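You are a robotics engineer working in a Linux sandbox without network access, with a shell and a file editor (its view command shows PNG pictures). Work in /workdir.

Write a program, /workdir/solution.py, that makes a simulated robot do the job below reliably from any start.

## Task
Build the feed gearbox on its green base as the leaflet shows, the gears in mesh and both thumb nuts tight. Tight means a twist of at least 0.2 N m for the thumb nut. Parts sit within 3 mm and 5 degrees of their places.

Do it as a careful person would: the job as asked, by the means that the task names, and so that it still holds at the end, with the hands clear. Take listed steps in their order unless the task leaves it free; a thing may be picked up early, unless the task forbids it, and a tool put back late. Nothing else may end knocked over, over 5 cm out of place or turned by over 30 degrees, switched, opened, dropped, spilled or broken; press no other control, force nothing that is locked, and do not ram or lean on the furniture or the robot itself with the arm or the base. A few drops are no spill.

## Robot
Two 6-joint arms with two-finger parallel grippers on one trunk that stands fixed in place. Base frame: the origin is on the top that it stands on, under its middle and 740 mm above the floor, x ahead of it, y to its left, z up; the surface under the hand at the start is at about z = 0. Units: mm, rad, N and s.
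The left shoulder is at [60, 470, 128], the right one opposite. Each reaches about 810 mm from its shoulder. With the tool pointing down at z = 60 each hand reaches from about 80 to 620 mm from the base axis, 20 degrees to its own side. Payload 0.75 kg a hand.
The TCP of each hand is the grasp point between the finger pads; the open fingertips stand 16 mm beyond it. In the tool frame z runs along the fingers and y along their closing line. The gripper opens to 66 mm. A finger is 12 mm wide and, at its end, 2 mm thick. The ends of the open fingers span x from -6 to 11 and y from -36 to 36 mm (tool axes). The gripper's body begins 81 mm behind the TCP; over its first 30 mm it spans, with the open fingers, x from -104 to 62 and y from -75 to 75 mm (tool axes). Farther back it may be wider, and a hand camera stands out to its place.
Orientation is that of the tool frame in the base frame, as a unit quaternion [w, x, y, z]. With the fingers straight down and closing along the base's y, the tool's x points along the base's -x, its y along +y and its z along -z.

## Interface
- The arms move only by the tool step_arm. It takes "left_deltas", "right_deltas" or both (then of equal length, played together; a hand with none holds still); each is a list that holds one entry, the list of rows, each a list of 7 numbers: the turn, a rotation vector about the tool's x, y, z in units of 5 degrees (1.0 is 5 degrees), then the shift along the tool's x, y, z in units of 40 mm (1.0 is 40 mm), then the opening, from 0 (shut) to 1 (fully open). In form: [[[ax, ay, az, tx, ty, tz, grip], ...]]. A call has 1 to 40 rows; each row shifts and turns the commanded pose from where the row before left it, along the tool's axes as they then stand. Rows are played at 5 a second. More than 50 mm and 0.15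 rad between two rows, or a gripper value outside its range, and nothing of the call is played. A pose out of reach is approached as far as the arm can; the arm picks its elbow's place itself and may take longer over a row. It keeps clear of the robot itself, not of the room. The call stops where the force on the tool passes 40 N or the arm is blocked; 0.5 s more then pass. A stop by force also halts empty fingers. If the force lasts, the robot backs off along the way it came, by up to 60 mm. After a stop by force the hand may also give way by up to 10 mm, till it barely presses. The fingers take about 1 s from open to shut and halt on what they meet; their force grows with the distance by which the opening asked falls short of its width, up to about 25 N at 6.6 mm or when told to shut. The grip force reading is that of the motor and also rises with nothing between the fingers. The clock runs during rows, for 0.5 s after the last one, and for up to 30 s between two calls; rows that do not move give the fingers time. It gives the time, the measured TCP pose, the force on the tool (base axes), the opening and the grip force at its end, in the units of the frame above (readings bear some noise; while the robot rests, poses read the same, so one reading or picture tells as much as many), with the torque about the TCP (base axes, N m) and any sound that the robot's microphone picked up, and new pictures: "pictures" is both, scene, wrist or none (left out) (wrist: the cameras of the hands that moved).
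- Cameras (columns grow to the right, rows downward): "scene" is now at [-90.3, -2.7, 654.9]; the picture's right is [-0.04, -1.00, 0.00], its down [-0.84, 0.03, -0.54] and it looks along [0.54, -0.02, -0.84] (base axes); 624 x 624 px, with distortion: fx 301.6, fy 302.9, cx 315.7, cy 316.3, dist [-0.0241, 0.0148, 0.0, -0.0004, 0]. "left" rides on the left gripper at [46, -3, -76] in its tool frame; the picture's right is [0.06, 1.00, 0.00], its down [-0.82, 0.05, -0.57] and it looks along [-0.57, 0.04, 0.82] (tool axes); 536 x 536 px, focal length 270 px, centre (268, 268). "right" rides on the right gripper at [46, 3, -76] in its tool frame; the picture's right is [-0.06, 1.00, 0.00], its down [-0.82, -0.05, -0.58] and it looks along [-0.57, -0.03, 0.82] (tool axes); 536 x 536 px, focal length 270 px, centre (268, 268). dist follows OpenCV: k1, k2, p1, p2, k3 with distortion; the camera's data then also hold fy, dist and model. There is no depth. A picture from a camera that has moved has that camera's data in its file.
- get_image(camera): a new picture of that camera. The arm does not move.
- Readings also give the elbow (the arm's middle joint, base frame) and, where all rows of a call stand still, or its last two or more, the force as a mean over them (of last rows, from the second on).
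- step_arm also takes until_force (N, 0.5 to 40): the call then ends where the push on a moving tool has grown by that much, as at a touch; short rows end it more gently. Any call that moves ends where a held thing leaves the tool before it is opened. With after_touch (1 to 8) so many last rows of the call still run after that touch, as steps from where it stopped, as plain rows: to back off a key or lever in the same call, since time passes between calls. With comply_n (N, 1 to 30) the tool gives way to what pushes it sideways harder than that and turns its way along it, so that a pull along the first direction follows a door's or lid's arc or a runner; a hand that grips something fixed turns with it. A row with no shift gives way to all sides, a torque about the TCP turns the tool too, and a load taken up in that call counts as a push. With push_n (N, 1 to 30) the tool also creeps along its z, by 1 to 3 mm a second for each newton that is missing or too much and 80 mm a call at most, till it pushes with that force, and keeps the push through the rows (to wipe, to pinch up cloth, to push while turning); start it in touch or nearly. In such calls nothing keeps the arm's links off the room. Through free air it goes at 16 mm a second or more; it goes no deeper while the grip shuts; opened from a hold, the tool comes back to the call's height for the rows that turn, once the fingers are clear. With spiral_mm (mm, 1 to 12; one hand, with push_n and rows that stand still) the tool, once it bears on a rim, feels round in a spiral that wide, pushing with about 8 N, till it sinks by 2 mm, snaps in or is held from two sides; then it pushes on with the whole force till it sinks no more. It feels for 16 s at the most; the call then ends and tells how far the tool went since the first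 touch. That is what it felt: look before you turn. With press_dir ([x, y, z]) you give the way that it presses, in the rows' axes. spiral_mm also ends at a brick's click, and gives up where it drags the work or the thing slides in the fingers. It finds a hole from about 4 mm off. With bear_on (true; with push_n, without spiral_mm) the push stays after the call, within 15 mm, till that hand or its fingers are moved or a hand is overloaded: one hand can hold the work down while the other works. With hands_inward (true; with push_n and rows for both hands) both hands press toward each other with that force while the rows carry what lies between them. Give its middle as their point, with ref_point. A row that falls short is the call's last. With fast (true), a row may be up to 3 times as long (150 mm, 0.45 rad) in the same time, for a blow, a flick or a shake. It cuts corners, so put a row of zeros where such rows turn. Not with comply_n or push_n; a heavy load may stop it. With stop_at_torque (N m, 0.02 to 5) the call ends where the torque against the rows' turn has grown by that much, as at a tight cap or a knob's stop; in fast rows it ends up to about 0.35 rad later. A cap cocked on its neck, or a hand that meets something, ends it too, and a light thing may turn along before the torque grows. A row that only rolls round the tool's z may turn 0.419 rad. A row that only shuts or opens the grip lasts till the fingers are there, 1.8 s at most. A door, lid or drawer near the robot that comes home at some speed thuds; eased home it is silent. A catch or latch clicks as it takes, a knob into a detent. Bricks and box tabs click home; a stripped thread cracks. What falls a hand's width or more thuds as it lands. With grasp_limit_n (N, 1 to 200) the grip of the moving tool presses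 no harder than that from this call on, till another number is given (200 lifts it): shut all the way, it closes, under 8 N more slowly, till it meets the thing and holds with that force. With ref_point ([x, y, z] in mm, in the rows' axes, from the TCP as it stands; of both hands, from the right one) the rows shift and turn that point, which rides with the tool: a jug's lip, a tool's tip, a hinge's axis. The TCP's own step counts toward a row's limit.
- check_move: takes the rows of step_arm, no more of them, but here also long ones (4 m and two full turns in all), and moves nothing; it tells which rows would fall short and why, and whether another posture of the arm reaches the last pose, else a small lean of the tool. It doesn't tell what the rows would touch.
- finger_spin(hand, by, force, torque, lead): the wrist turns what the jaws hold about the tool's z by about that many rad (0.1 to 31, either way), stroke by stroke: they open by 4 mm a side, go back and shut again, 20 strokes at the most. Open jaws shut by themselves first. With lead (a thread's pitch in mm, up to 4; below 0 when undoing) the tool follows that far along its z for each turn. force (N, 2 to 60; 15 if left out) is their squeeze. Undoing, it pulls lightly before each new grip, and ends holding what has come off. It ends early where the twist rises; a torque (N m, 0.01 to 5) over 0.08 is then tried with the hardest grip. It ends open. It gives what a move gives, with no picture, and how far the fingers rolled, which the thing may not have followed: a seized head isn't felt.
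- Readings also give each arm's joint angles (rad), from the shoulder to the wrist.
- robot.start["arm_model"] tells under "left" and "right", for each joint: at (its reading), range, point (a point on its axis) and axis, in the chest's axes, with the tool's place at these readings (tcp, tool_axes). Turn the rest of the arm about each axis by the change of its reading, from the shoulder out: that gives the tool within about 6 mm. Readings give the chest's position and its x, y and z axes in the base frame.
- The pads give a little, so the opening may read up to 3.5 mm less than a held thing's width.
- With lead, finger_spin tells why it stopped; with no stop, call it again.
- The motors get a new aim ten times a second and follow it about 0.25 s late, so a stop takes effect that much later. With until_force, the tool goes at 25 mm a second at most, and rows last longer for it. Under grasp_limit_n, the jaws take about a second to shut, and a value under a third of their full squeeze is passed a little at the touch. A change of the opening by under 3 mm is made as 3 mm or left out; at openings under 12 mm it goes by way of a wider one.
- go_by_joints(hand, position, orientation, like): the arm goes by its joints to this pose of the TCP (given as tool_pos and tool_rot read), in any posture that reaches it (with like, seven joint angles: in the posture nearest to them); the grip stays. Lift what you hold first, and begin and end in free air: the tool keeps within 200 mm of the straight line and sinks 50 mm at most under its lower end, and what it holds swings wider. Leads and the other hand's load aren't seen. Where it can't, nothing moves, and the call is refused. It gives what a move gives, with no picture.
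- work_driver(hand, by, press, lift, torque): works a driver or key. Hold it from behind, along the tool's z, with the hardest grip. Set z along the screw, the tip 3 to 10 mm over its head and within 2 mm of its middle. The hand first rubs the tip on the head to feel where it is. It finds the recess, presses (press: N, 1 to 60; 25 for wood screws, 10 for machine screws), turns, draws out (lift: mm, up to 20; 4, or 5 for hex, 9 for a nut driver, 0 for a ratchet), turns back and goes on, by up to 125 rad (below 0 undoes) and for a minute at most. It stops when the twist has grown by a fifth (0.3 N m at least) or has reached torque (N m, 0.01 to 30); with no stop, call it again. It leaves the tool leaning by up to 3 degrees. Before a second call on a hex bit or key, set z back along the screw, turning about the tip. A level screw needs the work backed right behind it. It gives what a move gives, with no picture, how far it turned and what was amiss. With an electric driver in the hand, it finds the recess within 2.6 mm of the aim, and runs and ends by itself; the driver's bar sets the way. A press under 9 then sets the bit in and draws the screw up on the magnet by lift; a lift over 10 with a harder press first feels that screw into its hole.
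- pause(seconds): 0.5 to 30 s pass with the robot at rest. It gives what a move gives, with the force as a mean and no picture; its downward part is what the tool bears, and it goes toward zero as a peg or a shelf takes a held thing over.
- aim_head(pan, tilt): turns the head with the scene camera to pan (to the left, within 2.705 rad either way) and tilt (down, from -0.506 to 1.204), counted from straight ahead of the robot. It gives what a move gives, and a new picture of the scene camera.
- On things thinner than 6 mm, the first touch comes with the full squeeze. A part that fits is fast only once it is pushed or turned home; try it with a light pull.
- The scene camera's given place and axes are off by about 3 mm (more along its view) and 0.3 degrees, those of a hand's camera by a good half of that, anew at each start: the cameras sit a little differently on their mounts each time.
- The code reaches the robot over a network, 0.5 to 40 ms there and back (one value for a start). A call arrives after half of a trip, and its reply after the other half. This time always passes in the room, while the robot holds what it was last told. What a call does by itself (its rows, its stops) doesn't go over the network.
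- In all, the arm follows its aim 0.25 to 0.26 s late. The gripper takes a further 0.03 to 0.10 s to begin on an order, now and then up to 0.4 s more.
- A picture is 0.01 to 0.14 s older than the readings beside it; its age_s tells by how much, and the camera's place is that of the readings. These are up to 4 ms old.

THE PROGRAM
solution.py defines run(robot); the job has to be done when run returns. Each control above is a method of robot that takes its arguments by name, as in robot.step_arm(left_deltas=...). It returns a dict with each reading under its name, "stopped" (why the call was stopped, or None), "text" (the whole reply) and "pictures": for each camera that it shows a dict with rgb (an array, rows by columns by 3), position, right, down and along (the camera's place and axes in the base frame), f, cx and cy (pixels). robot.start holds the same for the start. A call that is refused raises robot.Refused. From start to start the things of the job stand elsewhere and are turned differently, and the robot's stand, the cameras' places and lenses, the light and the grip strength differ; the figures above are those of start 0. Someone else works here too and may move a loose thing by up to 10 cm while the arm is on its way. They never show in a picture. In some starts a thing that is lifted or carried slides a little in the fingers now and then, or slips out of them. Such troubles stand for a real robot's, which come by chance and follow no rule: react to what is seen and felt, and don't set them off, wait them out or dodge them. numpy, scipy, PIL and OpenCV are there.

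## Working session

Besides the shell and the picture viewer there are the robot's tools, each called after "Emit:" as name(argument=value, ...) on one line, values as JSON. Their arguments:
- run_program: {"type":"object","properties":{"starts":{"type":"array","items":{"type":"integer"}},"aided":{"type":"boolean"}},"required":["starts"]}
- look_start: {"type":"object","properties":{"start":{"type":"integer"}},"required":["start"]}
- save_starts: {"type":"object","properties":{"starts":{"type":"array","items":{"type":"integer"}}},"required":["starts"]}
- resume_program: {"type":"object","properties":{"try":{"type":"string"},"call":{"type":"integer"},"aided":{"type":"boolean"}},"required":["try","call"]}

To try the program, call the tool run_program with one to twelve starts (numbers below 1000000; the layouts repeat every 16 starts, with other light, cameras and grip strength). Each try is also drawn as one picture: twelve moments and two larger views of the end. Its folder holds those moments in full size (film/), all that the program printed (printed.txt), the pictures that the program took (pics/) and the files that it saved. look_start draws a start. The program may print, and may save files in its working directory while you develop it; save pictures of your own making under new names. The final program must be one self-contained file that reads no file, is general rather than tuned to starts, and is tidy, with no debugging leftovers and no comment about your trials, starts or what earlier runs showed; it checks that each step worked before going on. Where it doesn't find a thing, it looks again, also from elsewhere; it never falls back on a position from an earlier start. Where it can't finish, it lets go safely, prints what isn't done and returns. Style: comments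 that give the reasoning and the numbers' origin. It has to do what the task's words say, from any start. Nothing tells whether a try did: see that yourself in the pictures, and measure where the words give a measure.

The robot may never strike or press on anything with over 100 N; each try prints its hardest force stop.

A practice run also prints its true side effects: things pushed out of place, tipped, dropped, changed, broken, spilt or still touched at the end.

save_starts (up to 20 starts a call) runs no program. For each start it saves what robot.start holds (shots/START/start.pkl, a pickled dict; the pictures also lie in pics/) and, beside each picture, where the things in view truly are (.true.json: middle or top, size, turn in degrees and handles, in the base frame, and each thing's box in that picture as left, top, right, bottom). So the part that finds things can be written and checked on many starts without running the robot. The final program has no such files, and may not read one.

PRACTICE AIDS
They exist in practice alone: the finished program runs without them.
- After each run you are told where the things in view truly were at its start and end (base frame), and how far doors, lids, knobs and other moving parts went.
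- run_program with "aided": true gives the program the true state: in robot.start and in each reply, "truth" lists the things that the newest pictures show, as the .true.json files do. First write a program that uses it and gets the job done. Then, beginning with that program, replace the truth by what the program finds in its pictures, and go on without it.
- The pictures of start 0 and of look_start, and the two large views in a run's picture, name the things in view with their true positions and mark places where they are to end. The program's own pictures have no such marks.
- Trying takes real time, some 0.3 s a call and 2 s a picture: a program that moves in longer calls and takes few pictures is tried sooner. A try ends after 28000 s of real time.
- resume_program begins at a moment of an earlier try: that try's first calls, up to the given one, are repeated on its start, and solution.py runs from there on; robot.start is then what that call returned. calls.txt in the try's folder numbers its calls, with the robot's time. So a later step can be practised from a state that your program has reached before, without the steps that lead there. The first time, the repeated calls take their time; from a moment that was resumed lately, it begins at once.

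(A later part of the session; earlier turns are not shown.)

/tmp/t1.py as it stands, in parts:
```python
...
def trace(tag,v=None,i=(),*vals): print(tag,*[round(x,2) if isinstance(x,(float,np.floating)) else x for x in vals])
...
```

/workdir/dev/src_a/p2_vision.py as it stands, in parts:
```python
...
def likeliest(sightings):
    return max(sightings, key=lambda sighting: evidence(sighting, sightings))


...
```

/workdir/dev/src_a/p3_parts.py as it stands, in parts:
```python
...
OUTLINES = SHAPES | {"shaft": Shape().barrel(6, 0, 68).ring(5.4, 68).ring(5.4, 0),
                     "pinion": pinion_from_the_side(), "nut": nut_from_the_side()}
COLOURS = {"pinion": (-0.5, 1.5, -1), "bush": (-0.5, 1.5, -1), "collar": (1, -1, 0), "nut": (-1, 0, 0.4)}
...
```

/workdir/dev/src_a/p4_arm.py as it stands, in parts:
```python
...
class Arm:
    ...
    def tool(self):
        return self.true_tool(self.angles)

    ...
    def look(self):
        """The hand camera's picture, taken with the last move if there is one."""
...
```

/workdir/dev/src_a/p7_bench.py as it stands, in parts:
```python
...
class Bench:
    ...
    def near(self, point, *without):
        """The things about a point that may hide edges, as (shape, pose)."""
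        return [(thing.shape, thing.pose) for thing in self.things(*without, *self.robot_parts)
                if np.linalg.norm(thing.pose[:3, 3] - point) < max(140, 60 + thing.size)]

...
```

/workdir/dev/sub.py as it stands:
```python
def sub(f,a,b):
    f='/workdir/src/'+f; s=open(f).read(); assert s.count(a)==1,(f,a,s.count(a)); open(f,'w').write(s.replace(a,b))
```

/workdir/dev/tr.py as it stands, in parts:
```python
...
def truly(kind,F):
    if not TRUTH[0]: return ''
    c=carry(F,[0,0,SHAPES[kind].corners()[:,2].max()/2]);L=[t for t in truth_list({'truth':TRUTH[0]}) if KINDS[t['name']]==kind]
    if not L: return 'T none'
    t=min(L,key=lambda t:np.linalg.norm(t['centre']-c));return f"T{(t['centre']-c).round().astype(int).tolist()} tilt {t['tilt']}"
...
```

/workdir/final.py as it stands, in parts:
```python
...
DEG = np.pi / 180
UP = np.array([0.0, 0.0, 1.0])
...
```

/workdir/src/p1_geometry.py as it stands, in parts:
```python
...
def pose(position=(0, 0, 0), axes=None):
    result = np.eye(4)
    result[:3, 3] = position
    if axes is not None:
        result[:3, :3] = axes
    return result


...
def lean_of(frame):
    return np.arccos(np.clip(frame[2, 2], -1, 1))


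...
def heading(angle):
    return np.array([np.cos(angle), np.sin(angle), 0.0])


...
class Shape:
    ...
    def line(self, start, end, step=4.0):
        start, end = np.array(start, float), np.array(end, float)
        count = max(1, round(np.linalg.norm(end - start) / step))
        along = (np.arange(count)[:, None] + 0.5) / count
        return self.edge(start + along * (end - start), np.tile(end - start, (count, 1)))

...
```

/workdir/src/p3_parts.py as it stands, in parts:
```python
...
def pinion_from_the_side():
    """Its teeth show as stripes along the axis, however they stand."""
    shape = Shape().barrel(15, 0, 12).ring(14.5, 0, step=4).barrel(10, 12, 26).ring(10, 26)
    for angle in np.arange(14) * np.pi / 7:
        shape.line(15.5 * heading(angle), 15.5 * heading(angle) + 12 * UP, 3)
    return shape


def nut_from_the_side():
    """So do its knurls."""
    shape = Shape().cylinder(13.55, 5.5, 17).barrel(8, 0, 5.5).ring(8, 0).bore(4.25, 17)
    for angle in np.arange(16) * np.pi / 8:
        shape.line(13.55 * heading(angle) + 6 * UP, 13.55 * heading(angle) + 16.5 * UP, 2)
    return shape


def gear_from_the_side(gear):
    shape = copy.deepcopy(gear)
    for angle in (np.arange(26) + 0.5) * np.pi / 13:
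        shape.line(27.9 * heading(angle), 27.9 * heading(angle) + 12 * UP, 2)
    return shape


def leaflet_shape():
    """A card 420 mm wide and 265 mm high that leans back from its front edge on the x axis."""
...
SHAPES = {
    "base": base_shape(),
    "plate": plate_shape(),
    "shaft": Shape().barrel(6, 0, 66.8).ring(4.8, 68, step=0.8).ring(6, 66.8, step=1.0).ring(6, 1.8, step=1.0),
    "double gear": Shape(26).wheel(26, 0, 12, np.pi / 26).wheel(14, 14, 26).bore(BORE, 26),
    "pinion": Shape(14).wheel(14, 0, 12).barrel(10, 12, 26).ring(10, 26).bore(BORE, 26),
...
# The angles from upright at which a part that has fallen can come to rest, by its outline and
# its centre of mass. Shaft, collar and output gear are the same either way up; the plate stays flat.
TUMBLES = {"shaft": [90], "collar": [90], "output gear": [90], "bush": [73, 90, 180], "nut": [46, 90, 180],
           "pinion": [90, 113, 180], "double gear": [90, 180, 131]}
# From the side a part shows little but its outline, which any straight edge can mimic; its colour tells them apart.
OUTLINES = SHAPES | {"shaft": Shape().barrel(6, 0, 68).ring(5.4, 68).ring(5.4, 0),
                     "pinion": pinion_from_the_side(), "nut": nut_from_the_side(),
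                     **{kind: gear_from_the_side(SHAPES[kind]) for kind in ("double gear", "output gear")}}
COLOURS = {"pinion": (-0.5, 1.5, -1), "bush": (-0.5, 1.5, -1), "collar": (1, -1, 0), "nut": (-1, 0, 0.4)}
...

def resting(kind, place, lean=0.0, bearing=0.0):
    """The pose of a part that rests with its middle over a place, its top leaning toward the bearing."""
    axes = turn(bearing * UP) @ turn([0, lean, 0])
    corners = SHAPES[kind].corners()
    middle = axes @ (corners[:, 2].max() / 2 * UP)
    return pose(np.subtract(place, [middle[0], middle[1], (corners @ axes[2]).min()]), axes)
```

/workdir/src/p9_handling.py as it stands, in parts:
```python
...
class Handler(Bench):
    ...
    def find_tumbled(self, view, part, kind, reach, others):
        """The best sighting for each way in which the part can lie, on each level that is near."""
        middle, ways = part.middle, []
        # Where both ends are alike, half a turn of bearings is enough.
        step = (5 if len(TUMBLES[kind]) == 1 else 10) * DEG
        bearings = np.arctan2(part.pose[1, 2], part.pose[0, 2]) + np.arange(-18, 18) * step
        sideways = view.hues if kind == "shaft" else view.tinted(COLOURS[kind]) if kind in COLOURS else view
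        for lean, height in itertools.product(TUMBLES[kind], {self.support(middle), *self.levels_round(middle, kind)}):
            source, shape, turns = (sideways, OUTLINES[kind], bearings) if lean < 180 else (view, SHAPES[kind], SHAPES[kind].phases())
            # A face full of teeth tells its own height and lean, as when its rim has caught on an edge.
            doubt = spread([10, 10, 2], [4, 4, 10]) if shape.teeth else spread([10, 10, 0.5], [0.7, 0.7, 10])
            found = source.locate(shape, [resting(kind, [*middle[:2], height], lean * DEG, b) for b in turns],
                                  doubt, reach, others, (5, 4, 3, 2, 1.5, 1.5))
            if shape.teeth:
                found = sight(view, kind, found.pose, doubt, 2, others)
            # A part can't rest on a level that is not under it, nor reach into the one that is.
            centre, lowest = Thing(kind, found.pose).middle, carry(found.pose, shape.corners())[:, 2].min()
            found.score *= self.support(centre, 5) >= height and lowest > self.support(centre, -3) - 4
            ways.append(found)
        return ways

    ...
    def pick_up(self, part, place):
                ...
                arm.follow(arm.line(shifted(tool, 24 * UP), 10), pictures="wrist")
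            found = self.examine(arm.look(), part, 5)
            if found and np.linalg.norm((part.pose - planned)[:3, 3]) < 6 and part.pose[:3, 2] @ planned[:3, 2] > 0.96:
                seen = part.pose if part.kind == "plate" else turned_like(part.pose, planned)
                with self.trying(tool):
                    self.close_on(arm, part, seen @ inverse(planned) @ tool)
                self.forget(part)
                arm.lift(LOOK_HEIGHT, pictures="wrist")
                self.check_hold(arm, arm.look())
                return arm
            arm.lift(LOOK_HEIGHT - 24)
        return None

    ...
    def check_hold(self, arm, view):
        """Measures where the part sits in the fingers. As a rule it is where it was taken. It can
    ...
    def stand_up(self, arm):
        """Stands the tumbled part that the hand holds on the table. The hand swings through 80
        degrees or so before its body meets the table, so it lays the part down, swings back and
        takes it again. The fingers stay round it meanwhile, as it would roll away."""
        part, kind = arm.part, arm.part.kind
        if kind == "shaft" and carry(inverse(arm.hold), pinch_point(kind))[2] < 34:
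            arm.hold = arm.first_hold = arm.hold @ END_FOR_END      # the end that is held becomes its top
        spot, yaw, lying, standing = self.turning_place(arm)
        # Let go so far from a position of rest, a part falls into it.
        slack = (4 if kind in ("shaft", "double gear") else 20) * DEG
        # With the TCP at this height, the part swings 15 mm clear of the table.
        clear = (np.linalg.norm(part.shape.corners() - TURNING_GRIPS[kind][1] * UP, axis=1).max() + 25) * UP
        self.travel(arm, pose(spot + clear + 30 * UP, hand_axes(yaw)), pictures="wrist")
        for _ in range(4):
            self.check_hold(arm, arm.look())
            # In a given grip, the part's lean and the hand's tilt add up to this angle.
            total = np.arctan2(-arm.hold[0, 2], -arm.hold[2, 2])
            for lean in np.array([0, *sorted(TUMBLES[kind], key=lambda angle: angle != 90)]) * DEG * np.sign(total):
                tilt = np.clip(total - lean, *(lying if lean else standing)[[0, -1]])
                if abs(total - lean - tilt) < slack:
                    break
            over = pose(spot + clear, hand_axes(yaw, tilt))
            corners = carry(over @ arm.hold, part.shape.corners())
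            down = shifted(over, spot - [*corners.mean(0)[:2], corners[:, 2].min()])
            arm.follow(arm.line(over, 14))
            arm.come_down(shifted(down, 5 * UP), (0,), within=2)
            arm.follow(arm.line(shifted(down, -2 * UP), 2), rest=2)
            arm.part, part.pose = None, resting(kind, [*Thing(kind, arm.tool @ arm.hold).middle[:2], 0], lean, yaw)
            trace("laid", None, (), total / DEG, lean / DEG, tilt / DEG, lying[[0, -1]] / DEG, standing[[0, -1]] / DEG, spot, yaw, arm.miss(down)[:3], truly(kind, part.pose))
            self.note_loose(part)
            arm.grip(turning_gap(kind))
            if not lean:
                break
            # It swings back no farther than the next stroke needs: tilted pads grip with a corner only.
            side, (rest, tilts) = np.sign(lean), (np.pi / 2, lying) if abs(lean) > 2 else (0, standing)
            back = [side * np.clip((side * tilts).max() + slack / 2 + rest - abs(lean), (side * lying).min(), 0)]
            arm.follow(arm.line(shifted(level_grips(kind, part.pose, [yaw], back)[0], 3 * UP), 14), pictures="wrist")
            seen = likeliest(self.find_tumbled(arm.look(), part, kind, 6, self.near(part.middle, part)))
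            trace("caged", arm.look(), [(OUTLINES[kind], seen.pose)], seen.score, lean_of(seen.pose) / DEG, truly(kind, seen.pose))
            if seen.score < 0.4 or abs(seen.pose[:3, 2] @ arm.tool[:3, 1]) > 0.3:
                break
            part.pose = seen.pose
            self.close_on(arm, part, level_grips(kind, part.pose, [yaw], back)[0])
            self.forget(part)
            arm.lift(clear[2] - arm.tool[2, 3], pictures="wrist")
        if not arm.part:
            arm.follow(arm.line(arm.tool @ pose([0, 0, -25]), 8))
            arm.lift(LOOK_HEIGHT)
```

View /tmp/m.png

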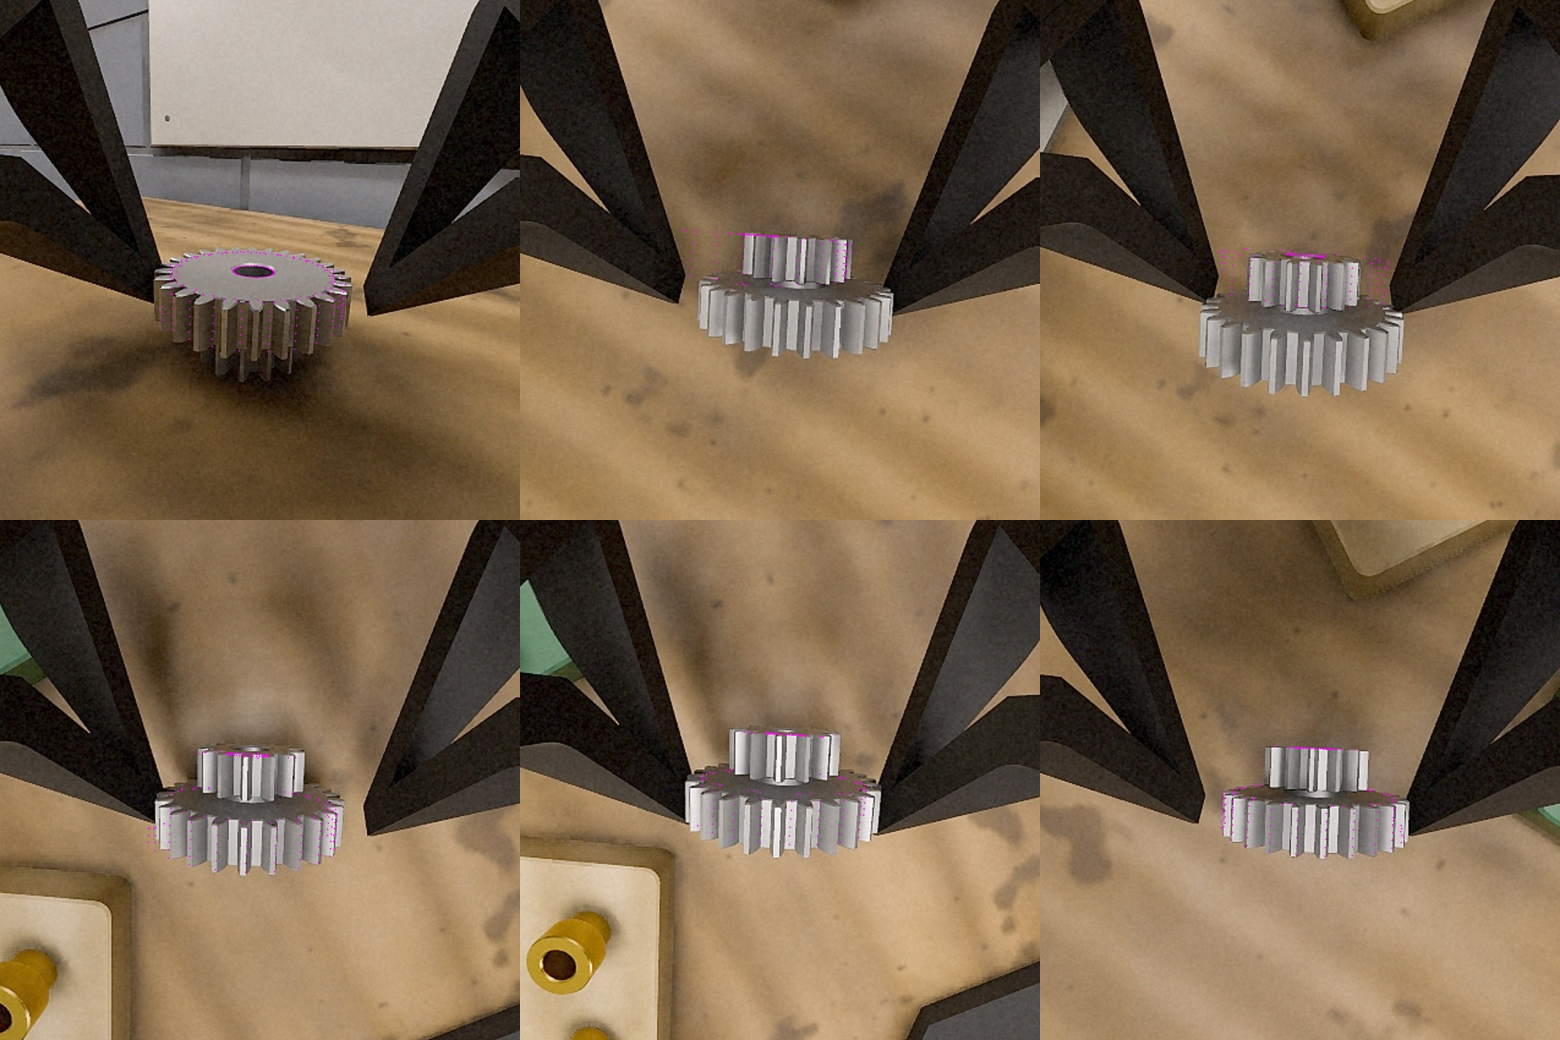

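```bash
cd /workdir; cat > /tmp/e1.py <<'EOF'
exec(open('/workdir/dev/sub.py').read())
sub('p3_parts.py','''def gear_from_the_side(gear):
    shape = copy.deepcopy(gear)
    for angle in (np.arange(26) + 0.5) * np.pi / 13:
        shape.line(27.9 * heading(angle), 27.9 * heading(angle) + 12 * UP, 2)
    return shape


''','')
sub('p3_parts.py','''# its centre of mass. Shaft, collar and output gear are the same either way up; the plate stays flat.
TUMBLES = {"shaft": [90], "collar": [90], "output gear": [90], "bush": [73, 90, 180], "nut": [46, 90, 180],
           "pinion": [90, 113, 180], "double gear": [90, 180, 131]}''','''# its centre of mass. Shaft, collar and output gear are the same either way up; the plate stays flat.
TUMBLES = {"shaft": [90], "collar": [90], "bush": [73, 90, 180], "nut": [46, 90, 180],
           "pinion": [90, 113, 180], "double gear": [180, 131]}''')
sub('p3_parts.py','''                     "pinion": pinion_from_the_side(), "nut": nut_from_the_side(),
                     **{kind: gear_from_the_side(SHAPES[kind]) for kind in ("double gear", "output gear")}}''','''                     "pinion": pinion_from_the_side(), "nut": nut_from_the_side()}''')
sub('p3_parts.py','''def resting(kind''','''def leeway(kind, lean):
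    """Let go so far from a position of rest, a part falls into it. A shaft on end tips over
    at 8 degrees, and the double gear on its rim at 6."""
    return (4 if kind == "shaft" or (kind == "double gear" and 0 < abs(lean) < 3) else 20) * DEG


def resting(kind''')
sub('p9_handling.py','''        # Let go so far from a position of rest, a part falls into it.
        slack = (4 if kind in ("shaft", "double gear") else 20) * DEG
''','''        # From the side the double gear shows too little to be measured, but its teeth keep it where it is laid.
        watched = kind != "double gear"
''')
sub('p9_handling.py','''            self.check_hold(arm, arm.look())
            # In a given grip''','''            if watched:
                self.check_hold(arm, arm.look())
            # In a given grip''')
sub('p9_handling.py','''            for lean in np.array([0, *sorted(TUMBLES[kind], key=lambda angle: angle != 90)]) * DEG * np.sign(total):
                tilt = np.clip(total - lean, *(lying if lean else standing)[[0, -1]])
                if abs(total - lean - tilt) < slack:''','''            for lean in np.array([0, 90, *TUMBLES[kind]]) * DEG * np.sign(total):
                tilt = np.clip(total - lean, *(lying if lean else standing)[[0, -1]])
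                if abs(total - lean - tilt) < leeway(kind, lean):''')
sub('p9_handling.py','''(side * tilts).max() + slack / 2 + rest''','''(side * tilts).max() + leeway(kind, rest) / 2 + rest''')
sub('p9_handling.py','''            seen = likeliest(self.find_tumbled(arm.look(), part, kind, 6, self.near(part.middle, part)))
            trace("caged", arm.look(), [(OUTLINES[kind], seen.pose)], seen.score, lean_of(seen.pose) / DEG, truly(kind, seen.pose))
            if seen.score < 0.4 or abs(seen.pose[:3, 2] @ arm.tool[:3, 1]) > 0.3:
                break
            part.pose = seen.pose
''','''            trace("swung", arm.look(), [(OUTLINES[kind], part.pose)], truly(kind, part.pose))
            if watched:
                seen = likeliest(self.find_tumbled(arm.look(), part, kind, 6, self.near(part.middle, part)))
                trace("caged", arm.look(), [(OUTLINES[kind], seen.pose)], seen.score, lean_of(seen.pose) / DEG, truly(kind, seen.pose))
                if seen.score < 0.4 or abs(seen.pose[:3, 2] @ arm.tool[:3, 1]) > 0.3:
                    break
                part.pose = seen.pose
''')
EOF
python3 /tmp/e1.py; grep -n "TUMBLES\|tumbled" src/p5_room.py src/p6_survey.py; sed -n 1,60p src/p5_room.py; cat dev/build.py; dev/mkres.sh 043_start1007 080_trouble 0 4
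```

```text
src/p5_room.py:27:    def tumbled(self):


# ======================================================================================
# The room that the hands move in: what stands where, and routes that keep clear of it.
# ======================================================================================

# The least height of the TCP on a detour and its greatest distance from the shoulder, in mm.
DETOURS = [(0, 900), (120, 900), (160, 900), (160, 520), (210, 450), (210, 330), (280, 330)]
# How far a detour's ends are moved ahead and toward the shoulder, to get round the head's pole.
SIDESTEPS = [(0, 0), (50, 0), (0, 60), (110, 0), (60, 60)]


class Thing:
    def __init__(self, kind, frame, kinds=None):
        self.become(kind, frame, kinds)

    def become(self, kind, frame, kinds=None):
        self.kind, self.pose, self.shape = kind, frame, SHAPES[kind]
        self.kinds = kinds or (kind,)       # what it may be, as long as no hand camera has seen it
        self.size = np.linalg.norm(self.shape.corners(), axis=1).max()

    @property
    def middle(self):
        return carry(self.pose, self.shape.corners()[:, 2].max() / 2 * UP)

    @property
    def tumbled(self):
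        return lean_of(self.pose) > 38 * DEG


def clearance(things, points):
    """Distance of each point from the nearest thing or the table, up to 40 mm."""
    flat = points.reshape(-1, 3)
    nearest = np.minimum(flat[:, 2], 40.0)
    for thing in things:
        close = ((flat - thing.pose[:3, 3]) ** 2).sum(1) < (thing.size + 40) ** 2
        if close.any():
            nearest[close] = np.minimum(nearest[close], thing.shape.distance(carry(inverse(thing.pose), flat[close])))
    return nearest.reshape(points.shape[:-1])


def room_for_hand(things, tools, gap, load=None):
    """The least room to spare (mm) for the hand, and the points of its load, at each tool pose."""
    points, needs = hand_points(gap)
    if load is not None:
        points, needs = np.vstack([points, load]), np.r_[needs, np.ones(len(load))]
    points = points @ tools[..., :3, :3].swapaxes(-1, -2) + tools[..., None, :3, 3]
    return (clearance(things, points) - needs).min(-1)


def within_reach(arm, tools):
    """Readings for these true poses, and whether they keep off the foot and the joints' limits,
    and off the stretched elbow and the straight wrist, where the arm can't be steered."""
    angles, reached = arm.angles_for(tools)
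    inside = ((angles > arm.limits[0] + 0.15) & (angles < arm.limits[1] - 0.15)).all(-1)
    return angles, reached & inside & (arm.off_foot(angles) > 0) & (angles[..., 2] > 0.45) & (angles[..., 4] > 0.3)


def route(arm, things, goal):
    """Readings that lead to the goal's: straight across if that is clear by 15 mm (or by what
"""Concatenates src/p*.py without the development traces."""
import glob,re,sys,ast
text=''.join(open(f).read() for f in sorted(glob.glob('/workdir/src/p*.py')))
tree=ast.parse(text);lines=text.split('\n');drop=set()
for n in ast.walk(tree):
    if isinstance(n,ast.Expr) and isinstance(n.value,ast.Call) and getattr(n.value.func,'id','').startswith('trace'):
        drop|=set(range(n.lineno-1,n.end_lineno))
out='\n'.join(l for k,l in enumerate(lines) if k not in drop and not l.endswith('# trace'))
ast.parse(out);assert 'trace' not in out and 'truly(' not in out
open(sys.argv[1] if len(sys.argv)>1 else '/workdir/final.py','w').write(out)
print(len(out.split('\n')),'lines; longest',max(map(len,out.split('\n'))))
```

Emit:
resume_program(try="043_start1007", call=80, aided=true)

```text
start 1007: the program ran to its end; ended at 371 s after 64 calls; force stops 0; side effects: none; picture: runs/045_start1007/film.png
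truly, at the start (base frame, mm): gear shaft middle [322.0, 316.0, 38.0], turned -121.0 degrees; flanged bush middle [267.0, 349.0, 30.0], turned -121.0 degrees; gear shaft middle [293.0, 268.0, 38.0], turned -121.0 degrees; flanged bush middle [238.0, 301.0, 30.0], turned -121.0 degrees; gear shaft middle [264.0, 220.0, 38.0], turned -121.0 degrees; flanged bush middle [209.0, 253.0, 30.0], turned -121.0 degrees; small pinion middle [367.0, 73.0, 13.0], turned -164.0 degrees; double gear middle [322.0, -144.0, 13.0], turned -171.0 degrees; spacer collar middle [236.0, -395.0, 7.0], turned -151.0 degrees; output gear middle [276.0, -258.0, 6.0], turned 160.0 degrees; bearing plate middle [285.0, 41.0, 25.0], turned -91.0 degrees; thumb nut middle [179.0, -195.0, 19.0], turned 95.0 degrees; thumb nut middle [109.0, -140.0, 19.0], turned -8.0 degrees; leaflet middle [527.0, 29.0, 133.0], turned -86.0 degrees; plate rest middle [285.0, 41.0, 10.0], turned -91.0 degrees; shaft board middle [266.0, 285.0, 10.0], turned -121.0 degrees
truly, at the end (base frame, mm): gear shaft middle [180.0, 10.0, 40.0], turned -175.0 degrees; flanged bush middle [267.0, 349.0, 30.0], turned -122.0 degrees; gear shaft middle [180.0, 90.0, 40.0], turned -154.0 degrees; flanged bush middle [238.0, 302.0, 30.0], turned -122.0 degrees; gear shaft middle [180.0, 50.0, 40.0], turned -151.0 degrees; flanged bush middle [209.0, 254.0, 30.0], turned -122.0 degrees; small pinion middle [367.0, 73.0, 13.0], turned -164.0 degrees; double gear middle [180.0, 50.0, 35.0], turned -167.0 degrees; spacer collar middle [236.0, -395.0, 7.0], turned -151.0 degrees; output gear middle [276.0, -258.0, 6.0], turned 160.0 degrees; bearing plate middle [309.0, 40.0, 25.0], turned -87.0 degrees; thumb nut middle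 [179.0, -195.0, 19.0], turned 95.0 degrees; thumb nut middle [109.0, -140.0, 19.0], turned -8.0 degrees; gearbox base middle [180.0, 50.0, 35.0], turned -90.0 degrees; plate rest middle [288.0, 41.0, 10.0], turned -91.0 degrees; shaft board middle [265.0, 285.0, 10.0], turned -122.0 degrees
```

```bash
cd /workdir; grep -v " ways " runs/045_start1007/trace.txt | cut -c1-200 | head -50
```

```text
001 c84 suspects [[316, -149, -1], [322, 133, 0], [282, 137, 0], [324, -63, 0], [272, 55, 20], [180, 47, 22]]
003 c85 hunt double gear [ 316.17 -149.04   11.48] 0.10 196 [ 335.92 -163.44   18.94] 126.39 T[-93, 193, -3] tilt 166
005 c87 hunt double gear [322.07 133.38  13.  ] 0.12 149 [302.14 117.79  20.8 ] 128.28 T[-59, -88, -5] tilt 166
007 c87 hunt double gear [282.25 137.36  13.  ] 0.20 125 [282.41 144.43  20.53] 128.37 T[-39, -114, -5] tilt 166
009 c89 hunt double gear [324.06 -63.7   13.  ] 0.13 156 [310.17 -47.86  21.96] 126.96 T[-67, 78, -6] tilt 166
011 c91 hunt double gear [272.54  55.93  33.  ] 0.30 196 [250.87  26.4   35.49] 134.87 T[-8, 4, -19] tilt 166
013 c91 hunt double gear [180.93  47.4   35.  ] 0.87 58 [169.48  52.48  48.57] 117.32 T[74, -22, -33] tilt 166
014 c91 survey [('double gear', [246, 25]), ('output gear', [266, -261])]
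016 c92 examine double gear double gear 0.94 196 output gear 0.94 196 [242.42  25.99  29.38] 166.06 T[4, 4, -1] tilt 166
018 c94 examine double gear double gear 0.86 196 [242.73  26.25  29.13] 166.63 T[3, 4, 0] tilt 166
019 c97 closed 55.50 [ 0.2  -0.17  1.25]
020 c98 hold double gear 0.04 0.81 SLID [ 0.38 -0.04  6.12  0.13 -1.5  -0.44] 55.50 T[3, 4, 0] tilt 167
021 c103 laid -167.73 -180.00 12.27 [-45.  50.] [-40.  40.] [450. 350.   0.] 0.52 [-2.16  0.54 -5.21] T[3, 7, 0] tilt 180
022 c105 swung T[3, 7, 0] tilt 180
023 c108 closed 55.50 [0.75 0.7  0.  ]
024 c112 laid -136.89 -90.00 -45.00 [-45.  50.] [-40.  40.] [450. 350.   0.] 0.52 [-1.04 -0.57 -3.81] T[-3, 4, 0] tilt 94
025 c114 swung T[-1, 4, 0] tilt 90
026 c117 closed 55.50 [-0.04 -0.51 -0.2 ]
027 c121 laid -49.73 -0.00 -40.00 [-45.  50.] [-40.  40.] [450. 350.   0.] 0.52 [ 1.27 -1.53  1.84] T[1, 8, 5] tilt 10
028 c126 survey [('double gear', [448, 351]), ('double gear', [262, -258])]
030 c127 examine double gear double gear 0.88 280 [448.21 352.01  -0.22] 0.34 T[2, 7, 0] tilt 0
032 c128 examine double gear double gear 0.86 279 [448.03 351.99  -0.02] 0.60 T[2, 7, 0] tilt 0
033 c131 closed 31.10 [0.1  0.57 0.22]
034 c132 hold double gear 0.74 0.74  [-0.05 -0.01  0.13  0.28 -0.33 -0.19] 31.10 T[2, 7, 0] tilt 0
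035 c133 hold double gear 0.77 0.77  [-0.19 -0.09  0.22 -0.14 -0.28  0.03] 31.10 T[3, 3, 1] tilt 2
036 c133 register 0.85 166 [ 0.39  0.86 -0.28 -0.25 -0.12 -0.  ]
037 c135 hold double gear 0.75 0.75  [-0.22 -0.08  0.21 -0.13 -0.14 -0.04] 31.10 T[4, 3, 1] tilt 1
038 c135 register 0.87 148 [ 0.   -0.5  -0.08  0.14  0.11  0.07]
039 c138 above [ 0.71 -1.14 54.9 ] 0.50 [-2.5  6.3 -3.3]
040 c139 sink 44 r1.6 [-0.29  1.63 41.76] 0.27 [ 0.8 -3.  -0.2]
041 c140 sink 27 r0.0 [ 0.55  1.35 27.63] 0.67 [ 0. -1.  1.]
042 c141 sink 13 r0.0 [ 0.64  0.87 13.26] 0.50 [-0.7 -0.2 -0.1]
043 c142 sink -4 r0.0 [ 0.3   0.77 -0.53] 0.49 [-0.2  0.   8.5]
044 c144 register 0.86 162 [ 0.01  0.66 -0.33 -0.23  0.01 -0.03]
045 c144 released 0.87 205 [ 0.74  0.43 -0.34] T[3, 4, 1] tilt 0
```

```bash
cd /workdir; cat > /tmp/e1.py <<'EOF'
exec(open('/workdir/dev/sub.py').read())
sub('p9_handling.py','''            # A part can't rest on a level that is not under it, nor reach into the one that is.
''','''                found.score *= found.count > 4 * shape.teeth    # a face seen edge-on agrees with any straight edge
            # A part can't rest on a level that is not under it, nor reach into the one that is.
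''')
EOF
python3 /tmp/e1.py; cat dev/sumry.sh; (cat dev/drop.py; echo "SKIP=('shaft',);CHANCE=1;del STEPS[5:];del STEPS[2]") > solution.py; cat dev/lib.py | head -20
```

```text
#!/bin/bash
# one summary per try
for d in /workdir/runs/$1*; do echo "== $(basename $d) $(grep -c DONE $d/trace.txt) $(tail -1 $d/calls.txt | cut -d' ' -f1-2)"; grep -a "TROUBLE\|SLID\|MISSED\|LEDGE\|JAMMED\|HIGH\|FAILED\|Error\|Trouble:" $d/trace.txt | sed 's/  */ /g' | cut -c1-${2:-150} | head -${3:-8}; done
import glob,pickle,json,sys,os,time
for _f in sorted(glob.glob('/workdir/src/p*.py')): exec(compile(open(_f).read(),_f,'exec'))
np.set_printoptions(precision=2,suppress=True,linewidth=170)
def draw(view,items,centre=None,half=100,sc=3,gamma=.7,flip=True):
    im=np.clip((view.rgb[...,::-1]/255.)**gamma*270,0,255).astype(np.uint8)
    im=cv2.resize(im,None,fx=sc,fy=sc,interpolation=cv2.INTER_CUBIC); 
    cols=[(255,0,255),(0,255,0),(255,255,0),(0,0,255)]
    for k,it in enumerate(items):
        sh,fr=it[:2]; P,T=view.visible_edges(sh,fr,it[2] if len(it)>2 else ())
        for u in (view.project(carry(fr,P))+.5)*sc-.5: cv2.circle(im,(int(round(u[0])),int(round(u[1]))),1+(sc>3),cols[k%4],-1)
    if centre is not None:
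        u=np.clip(view.project(np.array(centre,float)),half,view.size-half).astype(int); im=im[(u[1]-half)*sc:(u[1]+half)*sc,(u[0]-half)*sc:(u[0]+half)*sc]
    return im[::-1,::-1].copy() if flip else im
def sheet(ims,cols,out='/tmp/m.png'):
    ims=list(ims)
    while len(ims)%cols: ims.append(ims[0]*0)
    cv2.imwrite(out,np.vstack([np.hstack(ims[i:i+cols]) for i in range(0,len(ims),cols)]))
def label(im,t,y=14): cv2.putText(im,t,(3,y),0,.5,(0,0,0),3); cv2.putText(im,t,(3,y),0,.5,(0,255,255),1); return im
def q2R(q): return Rotation.from_quat([q[1],q[2],q[3],q[0]]).as_matrix()
def rectify(v,F,z,half,res=8,gamma=.7):
```

Emit:
run_program(starts=[1,2,3,4,5,6,7,8], aided=true)

```text
start 1: the program ran to its end; ended at 367 s after 141 calls; force stops 0; side effects: none; picture: runs/046_start1/film.png
truly, at the start (base frame, mm): gear shaft middle [120.0, 312.0, 38.0], turned -63.0 degrees; flanged bush middle [64.0, 282.0, 30.0], turned -63.0 degrees; gear shaft middle [146.0, 262.0, 38.0], turned -63.0 degrees; flanged bush middle [89.0, 232.0, 30.0], turned -63.0 degrees; gear shaft middle [172.0, 212.0, 38.0], turned -63.0 degrees; flanged bush middle [115.0, 183.0, 30.0], turned -63.0 degrees; small pinion middle [315.0, -76.0, 13.0], turned 118.0 degrees; double gear middle [87.0, -241.0, 13.0], turned 165.0 degrees; spacer collar middle [201.0, -403.0, 7.0], turned -177.0 degrees; output gear middle [384.0, -289.0, 6.0], turned 33.0 degrees; bearing plate middle [359.0, 88.0, 25.0], turned -113.0 degrees; thumb nut middle [280.0, -209.0, 19.0], turned 171.0 degrees; thumb nut middle [246.0, -318.0, 19.0], turned -70.0 degrees; plate rest middle [359.0, 88.0, 10.0], turned -113.0 degrees; gear board middle [271.0, -253.0, 5.0], turned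 -92.0 degrees; gearbox base middle [230.0, 0.0, 35.0], turned -90.0 degrees
truly, at the end (base frame, mm): gear shaft middle [120.0, 312.0, 38.0], turned -62.0 degrees; flanged bush middle [63.0, 282.0, 30.0], turned -62.0 degrees; gear shaft middle [230.0, 40.0, 40.0], turned -60.0 degrees; flanged bush middle [89.0, 233.0, 30.0], turned -62.0 degrees; gear shaft middle [230.0, 0.0, 40.0], turned -61.0 degrees; flanged bush middle [115.0, 183.0, 30.0], turned -62.0 degrees; small pinion middle [230.0, 40.0, 35.0], turned 153.0 degrees; double gear middle [230.0, 0.0, 35.0], turned 139.0 degrees; spacer collar middle [201.0, -403.0, 7.0], turned -177.0 degrees; output gear middle [384.0, -289.0, 6.0], turned 33.0 degrees; bearing plate middle [359.0, 88.0, 25.0], turned -113.0 degrees; thumb nut middle [280.0, -209.0, 19.0], turned 171.0 degrees; thumb nut middle [246.0, -318.0, 19.0], turned -70.0 degrees; gear board middle [271.0, -253.0, 5.0], turned -92.0 degrees; shaft board middle [117.0, 248.0, 10.0], turned -62.0 degrees; plate rest middle [359.0, 88.0, 10.0], turned -113.0 degrees
Trouble with the double gear: it slipped out of the fingers.
Trouble with the pinion: it slipped out of the fingers.

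start 2: the program ran to its end; ended at 389 s after 138 calls; force stops 0; side effects: none; picture: runs/046_start2/film.png
truly, at the start (base frame, mm): gear shaft middle [354.0, 368.0, 38.0], turned -125.0 degrees; flanged bush middle [302.0, 405.0, 30.0], turned -125.0 degrees; gear shaft middle [322.0, 323.0, 38.0], turned -125.0 degrees; flanged bush middle [269.0, 360.0, 30.0], turned -125.0 degrees; gear shaft middle [289.0, 277.0, 38.0], turned -125.0 degrees; flanged bush middle [237.0, 314.0, 30.0], turned -125.0 degrees; small pinion middle [161.0, -291.0, 13.0], turned 157.0 degrees; double gear middle [219.0, -125.0, 23.0], turned 91.0 degrees; spacer collar middle [401.0, -142.0, 7.0], turned -88.0 degrees; output gear middle [274.0, -350.0, 6.0], turned -134.0 degrees; bearing plate middle [344.0, 99.0, 25.0], turned -109.0 degrees; thumb nut middle [293.0, -158.0, 19.0], turned 174.0 degrees; thumb nut middle [93.0, 25.0, 9.0], turned 27.0 degrees; gear board middle [281.0, -154.0, 5.0], turned -94.0 degrees; plate rest middle [344.0, 99.0, 10.0], turned -109.0 degrees; gearbox base middle [230.0, 100.0, 35.0], turned -90.0 degrees
truly, at the end (base frame, mm): gear shaft middle [354.0, 368.0, 38.0], turned -126.0 degrees; flanged bush middle [302.0, 406.0, 30.0], turned -125.0 degrees; gear shaft middle [230.0, 140.0, 40.0], turned -153.0 degrees; flanged bush middle [269.0, 360.0, 30.0], turned -125.0 degrees; gear shaft middle [230.0, 100.0, 40.0], turned -150.0 degrees; flanged bush middle [237.0, 314.0, 30.0], turned -125.0 degrees; small pinion middle [230.0, 141.0, 35.0], turned 147.0 degrees; double gear middle [230.0, 100.0, 35.0], turned 116.0 degrees; spacer collar middle [401.0, -142.0, 7.0], turned -88.0 degrees; output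 gear middle [274.0, -350.0, 6.0], turned -134.0 degrees; bearing plate middle [344.0, 99.0, 25.0], turned -109.0 degrees; thumb nut middle [293.0, -158.0, 19.0], turned 174.0 degrees; thumb nut middle [93.0, 25.0, 9.0], turned 27.0 degrees; shaft board middle [295.0, 341.0, 10.0], turned -126.0 degrees; gear board middle [281.0, -154.0, 5.0], turned -94.0 degrees; gearbox base middle [230.0, 100.0, 35.0], turned -90.0 degrees
Trouble with the double gear: it slipped out of the fingers.
Trouble with the pinion: it slipped out of the fingers.

start 3: the program ran to its end; ended at 349 s after 133 calls; force stops 0; side effects: none; picture: runs/046_start3/film.png
truly, at the start (base frame, mm): gear shaft middle [267.0, 330.0, 38.0], turned -59.0 degrees; flanged bush middle [212.0, 297.0, 30.0], turned -59.0 degrees; gear shaft middle [296.0, 282.0, 38.0], turned -59.0 degrees; flanged bush middle [241.0, 249.0, 30.0], turned -59.0 degrees; gear shaft middle [325.0, 234.0, 38.0], turned -59.0 degrees; flanged bush middle [270.0, 201.0, 30.0], turned -59.0 degrees; small pinion middle [140.0, -341.0, 13.0], turned 128.0 degrees; double gear middle [409.0, -342.0, 13.0], turned 121.0 degrees; spacer collar middle [288.0, -288.0, 17.0], turned -6.0 degrees; output gear middle [111.0, -239.0, 6.0], turned 67.0 degrees; bearing plate middle [336.0, -12.0, 25.0], turned -83.0 degrees; thumb nut middle [322.0, -151.0, 19.0], turned 85.0 degrees; thumb nut middle [420.0, -101.0, 9.0], turned -92.0 degrees; gear board middle [256.0, -250.0, 5.0], turned -91.0 degrees; plate rest middle [336.0, -12.0, 10.0], turned -83.0 degrees; shaft board middle [269.0, 266.0, 10.0], turned -59.0 degrees
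truly, at the end (base frame, mm): gear shaft middle [267.0, 330.0, 38.0], turned -59.0 degrees; flanged bush middle [212.0, 297.0, 30.0], turned -59.0 degrees; gear shaft middle [230.0, 40.0, 40.0], turned -89.0 degrees; flanged bush middle [241.0, 249.0, 30.0], turned -59.0 degrees; gear shaft middle [230.0, 0.0, 40.0], turned -92.0 degrees; flanged bush middle [270.0, 201.0, 30.0], turned -59.0 degrees; small pinion middle [230.0, 41.0, 35.0], turned 123.0 degrees; double gear middle [230.0, 0.0, 35.0], turned 142.0 degrees; spacer collar middle [288.0, -288.0, 17.0], turned -6.0 degrees; output gear middle [111.0, -239.0, 6.0], turned 67.0 degrees; bearing plate middle [336.0, -12.0, 25.0], turned -83.0 degrees; thumb nut middle [322.0, -151.0, 19.0], turned 85.0 degrees; thumb nut middle [420.0, -101.0, 9.0], turned -92.0 degrees; shaft board middle [268.0, 266.0, 10.0], turned -59.0 degrees; gear board middle [256.0, -250.0, 5.0], turned -91.0 degrees
Trouble with the double gear: it slipped out of the fingers.
Trouble with the pinion: it slipped out of the fingers.

start 4: the program ran to its end; ended at 358 s after 136 calls; force stops 0; side effects: none; picture: runs/046_start4/film.png
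truly, at the start (base frame, mm): gear shaft middle [320.0, 406.0, 38.0], turned -70.0 degrees; flanged bush middle [260.0, 384.0, 30.0], turned -70.0 degrees; gear shaft middle [339.0, 353.0, 38.0], turned -70.0 degrees; flanged bush middle [279.0, 331.0, 30.0], turned -70.0 degrees; gear shaft middle [358.0, 300.0, 38.0], turned -70.0 degrees; flanged bush middle [298.0, 279.0, 30.0], turned -70.0 degrees; small pinion middle [193.0, -246.0, 23.0], turned -95.0 degrees; double gear middle [407.0, -164.0, 13.0], turned 145.0 degrees; spacer collar middle [94.0, -102.0, 7.0], turned 20.0 degrees; output gear middle [393.0, -307.0, 6.0], turned -23.0 degrees; bearing plate middle [383.0, 56.0, 25.0], turned -95.0 degrees; thumb nut middle [274.0, -234.0, 19.0], turned 122.0 degrees; thumb nut middle [186.0, -169.0, 19.0], turned -155.0 degrees; gear board middle [260.0, -150.0, 5.0], turned -90.0 degrees; plate rest middle [383.0, 56.0, 10.0], turned -95.0 degrees; gearbox base middle [230.0, 100.0, 35.0], turned -90.0 degrees
truly, at the end (base frame, mm): gear shaft middle [319.0, 406.0, 38.0], turned -70.0 degrees; flanged bush middle [259.0, 384.0, 30.0], turned -70.0 degrees; gear shaft middle [230.0, 140.0, 40.0], turned -113.0 degrees; flanged bush middle [278.0, 332.0, 30.0], turned -70.0 degrees; gear shaft middle [230.0, 100.0, 40.0], turned -104.0 degrees; flanged bush middle [297.0, 279.0, 30.0], turned -70.0 degrees; small pinion middle [230.0, 140.0, 35.0], turned -83.0 degrees; double gear middle [230.0, 100.0, 35.0], turned 169.0 degrees; spacer collar middle [94.0, -102.0, 7.0], turned 20.0 degrees; output gear middle [393.0, -307.0, 6.0], turned -23.0 degrees; bearing plate middle [383.0, 56.0, 25.0], turned -95.0 degrees; thumb nut middle [274.0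, -234.0, 19.0], turned 122.0 degrees; thumb nut middle [186.0, -169.0, 19.0], turned -155.0 degrees; shaft board middle [308.0, 342.0, 10.0], turned -70.0 degrees; gear board middle [260.0, -150.0, 5.0], turned -90.0 degrees; leaflet middle [560.0, 185.0, 133.0], turned -96.0 degrees
Trouble with the double gear: it slipped out of the fingers.
Trouble with the pinion: it slipped out of the fingers.

start 5: the program ran to its end; ended at 981 s after 220 calls; force stops 0; side effects: none; picture: runs/046_start5/film.png
truly, at the start (base frame, mm): gear shaft middle [288.0, 329.0, 38.0], turned -84.0 degrees; flanged bush middle [224.0, 323.0, 30.0], turned -84.0 degrees; gear shaft middle [293.0, 274.0, 38.0], turned -84.0 degrees; flanged bush middle [229.0, 268.0, 30.0], turned -84.0 degrees; gear shaft middle [298.0, 218.0, 38.0], turned -84.0 degrees; flanged bush middle [235.0, 212.0, 30.0], turned -84.0 degrees; small pinion middle [374.0, 204.0, 13.0], turned -109.0 degrees; double gear middle [72.0, -327.0, 13.0], turned -11.0 degrees; spacer collar middle [330.0, -269.0, 17.0], turned 139.0 degrees; output gear middle [75.0, -113.0, 6.0], turned 44.0 degrees; bearing plate middle [377.0, -6.0, 25.0], turned -90.0 degrees; thumb nut middle [448.0, -114.0, 9.0], turned -129.0 degrees; thumb nut middle [418.0, -292.0, 9.0], turned 136.0 degrees; plate rest middle [377.0, -6.0, 10.0], turned -90.0 degrees; gearbox base middle [230.0, 0.0, 35.0], turned -90.0 degrees; leaflet middle [584.0, -52.0, 133.0], turned -90.0 degrees
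truly, at the end (base frame, mm): gear shaft middle [287.0, 330.0, 38.0], turned -85.0 degrees; flanged bush middle [223.0, 324.0, 30.0], turned -85.0 degrees; gear shaft middle [230.0, 40.0, 40.0], turned -120.0 degrees; flanged bush middle [229.0, 268.0, 30.0], turned -85.0 degrees; gear shaft middle [230.0, 0.0, 40.0], turned -120.0 degrees; flanged bush middle [234.0, 212.0, 30.0], turned -85.0 degrees; small pinion middle [374.0, 204.0, 13.0], turned -109.0 degrees; double gear middle [72.0, -327.0, 13.0], turned -11.0 degrees; spacer collar middle [330.0, -269.0, 17.0], turned 139.0 degrees; output gear middle [75.0, -113.0, 6.0], turned 44.0 degrees; bearing plate middle [377.0, -6.0, 25.0], turned -90.0 degrees; thumb nut middle [448.0, -114.0, 9.0], turned -129.0 degrees; thumb nut middle [418.0, -292.0, 9.0], turned 136.0 degrees; gear board middle [260.0, -250.0, 5.0], turned -90.0 degrees; shaft board middle [261.0, 271.0, 10.0], turned -85.0 degrees
Trouble with the double gear: it was not found.
Trouble with the double gear: it was not found.

start 6: the program ran to its end; ended at 506 s after 212 calls; force stops 0; side effects: none; picture: runs/046_start6/film.png
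truly, at the start (base frame, mm): gear shaft middle [327.0, 213.0, 38.0], turned -92.0 degrees; flanged bush middle [263.0, 216.0, 30.0], turned -92.0 degrees; gear shaft middle [325.0, 157.0, 38.0], turned -92.0 degrees; flanged bush middle [261.0, 160.0, 30.0], turned -92.0 degrees; gear shaft middle [323.0, 101.0, 38.0], turned -92.0 degrees; flanged bush middle [259.0, 104.0, 30.0], turned -92.0 degrees; small pinion middle [263.0, -276.0, 23.0], turned 99.0 degrees; double gear middle [166.0, -271.0, 19.0], turned -19.0 degrees; spacer collar middle [211.0, -352.0, 17.0], turned 2.0 degrees; output gear middle [239.0, -440.0, 16.0], turned -126.0 degrees; bearing plate middle [343.0, -77.0, 25.0], turned -80.0 degrees; thumb nut middle [365.0, -302.0, 9.0], turned 32.0 degrees; thumb nut middle [414.0, -484.0, 9.0], turned -98.0 degrees; gear board middle [260.0, -350.0, 5.0], turned -90.0 degrees; shaft board middle [293.0, 159.0, 10.0], turned -92.0 degrees; leaflet middle [513.0, -155.0, 133.0], turned -91.0 degrees
truly, at the end (base frame, mm): gear shaft middle [327.0, 214.0, 38.0], turned -92.0 degrees; flanged bush middle [263.0, 216.0, 30.0], turned -92.0 degrees; gear shaft middle [230.0, -60.0, 40.0], turned -121.0 degrees; flanged bush middle [261.0, 160.0, 30.0], turned -92.0 degrees; gear shaft middle [230.0, -100.0, 40.0], turned -110.0 degrees; flanged bush middle [259.0, 104.0, 30.0], turned -92.0 degrees; small pinion middle [230.0, -60.0, 35.0], turned -22.0 degrees; double gear middle [230.0, -100.0, 35.0], turned 41.0 degrees; spacer collar middle [211.0, -353.0, 17.0], turned 2.0 degrees; output gear middle [239.0, -441.0, 16.0], turned -126.0 degrees; bearing plate middle [343.0, -77.0, 25.0], turned -80.0 degrees; thumb nut middle [365.0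, -302.0, 9.0], turned 32.0 degrees; thumb nut middle [414.0, -484.0, 9.0], turned -98.0 degrees; gear board middle [260.0, -351.0, 5.0], turned -90.0 degrees; shaft board middle [293.0, 159.0, 10.0], turned -92.0 degrees; leaflet middle [513.0, -155.0, 133.0], turned -91.0 degrees
Trouble with the double gear: it slipped out of the fingers.
Trouble with the pinion: it slipped out of the fingers.

start 7: the program ran to its end; ended at 350 s after 133 calls; force stops 0; side effects: none; picture: runs/046_start7/film.png
truly, at the start (base frame, mm): gear shaft middle [215.0, 268.0, 38.0], turned -115.0 degrees; flanged bush middle [157.0, 295.0, 30.0], turned -115.0 degrees; gear shaft middle [192.0, 217.0, 38.0], turned -115.0 degrees; flanged bush middle [134.0, 244.0, 30.0], turned -115.0 degrees; gear shaft middle [168.0, 167.0, 38.0], turned -115.0 degrees; flanged bush middle [110.0, 194.0, 30.0], turned -115.0 degrees; small pinion middle [423.0, -116.0, 13.0], turned -101.0 degrees; double gear middle [209.0, -323.0, 23.0], turned -138.0 degrees; spacer collar middle [230.0, -240.0, 17.0], turned 82.0 degrees; output gear middle [388.0, -293.0, 6.0], turned -1.0 degrees; bearing plate middle [346.0, 8.0, 25.0], turned -100.0 degrees; thumb nut middle [379.0, -204.0, 9.0], turned -6.0 degrees; thumb nut middle [370.0, -353.0, 9.0], turned -105.0 degrees; plate rest middle [346.0, 8.0, 10.0], turned -100.0 degrees; gearbox base middle [230.0, 0.0, 35.0], turned -90.0 degrees; gear board middle [260.0, -250.0, 5.0], turned -90.0 degrees
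truly, at the end (base frame, mm): gear shaft middle [215.0, 268.0, 38.0], turned -115.0 degrees; flanged bush middle [157.0, 296.0, 30.0], turned -115.0 degrees; gear shaft middle [230.0, 40.0, 40.0], turned -118.0 degrees; flanged bush middle [133.0, 245.0, 30.0], turned -115.0 degrees; gear shaft middle [230.0, 0.0, 40.0], turned -120.0 degrees; flanged bush middle [109.0, 195.0, 30.0], turned -115.0 degrees; small pinion middle [230.0, 40.0, 35.0], turned -121.0 degrees; double gear middle [230.0, 0.0, 35.0], turned -116.0 degrees; spacer collar middle [233.0, -222.0, 17.0], turned 62.0 degrees; output gear middle [388.0, -293.0, 6.0], turned -1.0 degrees; bearing plate middle [346.0, 8.0, 25.0], turned -100.0 degrees; thumb nut middle [379.0, -204.0, 9.0], turned -6.0 degrees; thumb nut middle [370.0, -353.0, 9.0], turned -105.0 degrees; gear board middle [260.0, -250.0, 5.0], turned -90.0 degrees; shaft board middle [162.0, 232.0, 10.0], turned -115.0 degrees
Trouble with the double gear: it slipped out of the fingers.
Trouble with the pinion: it slipped out of the fingers.

start 8: the program ran to its end; ended at 436 s after 162 calls; force stops 0; side effects: none; picture: runs/046_start8/film.png
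truly, at the start (base frame, mm): gear shaft middle [160.0, 317.0, 38.0], turned -78.0 degrees; flanged bush middle [97.0, 304.0, 30.0], turned -78.0 degrees; gear shaft middle [172.0, 263.0, 38.0], turned -78.0 degrees; flanged bush middle [109.0, 249.0, 30.0], turned -78.0 degrees; gear shaft middle [184.0, 208.0, 38.0], turned -78.0 degrees; flanged bush middle [121.0, 194.0, 30.0], turned -78.0 degrees; small pinion middle [26.0, -252.0, 13.0], turned -87.0 degrees; double gear middle [107.0, -42.0, 13.0], turned 5.0 degrees; spacer collar middle [286.0, -149.0, 17.0], turned -118.0 degrees; output gear middle [396.0, -212.0, 6.0], turned -129.0 degrees; bearing plate middle [355.0, 65.0, 25.0], turned -96.0 degrees; thumb nut middle [372.0, -128.0, 9.0], turned 41.0 degrees; thumb nut middle [388.0, -289.0, 9.0], turned 99.0 degrees; plate rest middle [355.0, 65.0, 10.0], turned -96.0 degrees; gearbox base middle [230.0, 0.0, 35.0], turned -90.0 degrees; gear board middle [238.0, -252.0, 5.0], turned -91.0 degrees
truly, at the end (base frame, mm): gear shaft middle [159.0, 318.0, 38.0], turned -78.0 degrees; flanged bush middle [97.0, 304.0, 30.0], turned -78.0 degrees; gear shaft middle [230.0, 40.0, 40.0], turned -87.0 degrees; flanged bush middle [109.0, 250.0, 30.0], turned -78.0 degrees; gear shaft middle [230.0, 0.0, 40.0], turned -90.0 degrees; flanged bush middle [121.0, 195.0, 30.0], turned -78.0 degrees; small pinion middle [230.0, 40.0, 35.0], turned -81.0 degrees; double gear middle [230.0, 0.0, 35.0], turned -12.0 degrees; spacer collar middle [286.0, -149.0, 17.0], turned -118.0 degrees; output gear middle [396.0, -212.0, 6.0], turned -129.0 degrees; bearing plate middle [355.0, 65.0, 25.0], turned -96.0 degrees; thumb nut middle [372.0, -128.0,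 9.0], turned 41.0 degrees; thumb nut middle [388.0, -289.0, 9.0], turned 99.0 degrees; gear board middle [238.0, -252.0, 5.0], turned -91.0 degrees; shaft board middle [140.0, 257.0, 10.0], turned -78.0 degrees
Trouble with the double gear: it slipped out of the fingers.
Trouble with the pinion: it slipped out of the fingers.
```

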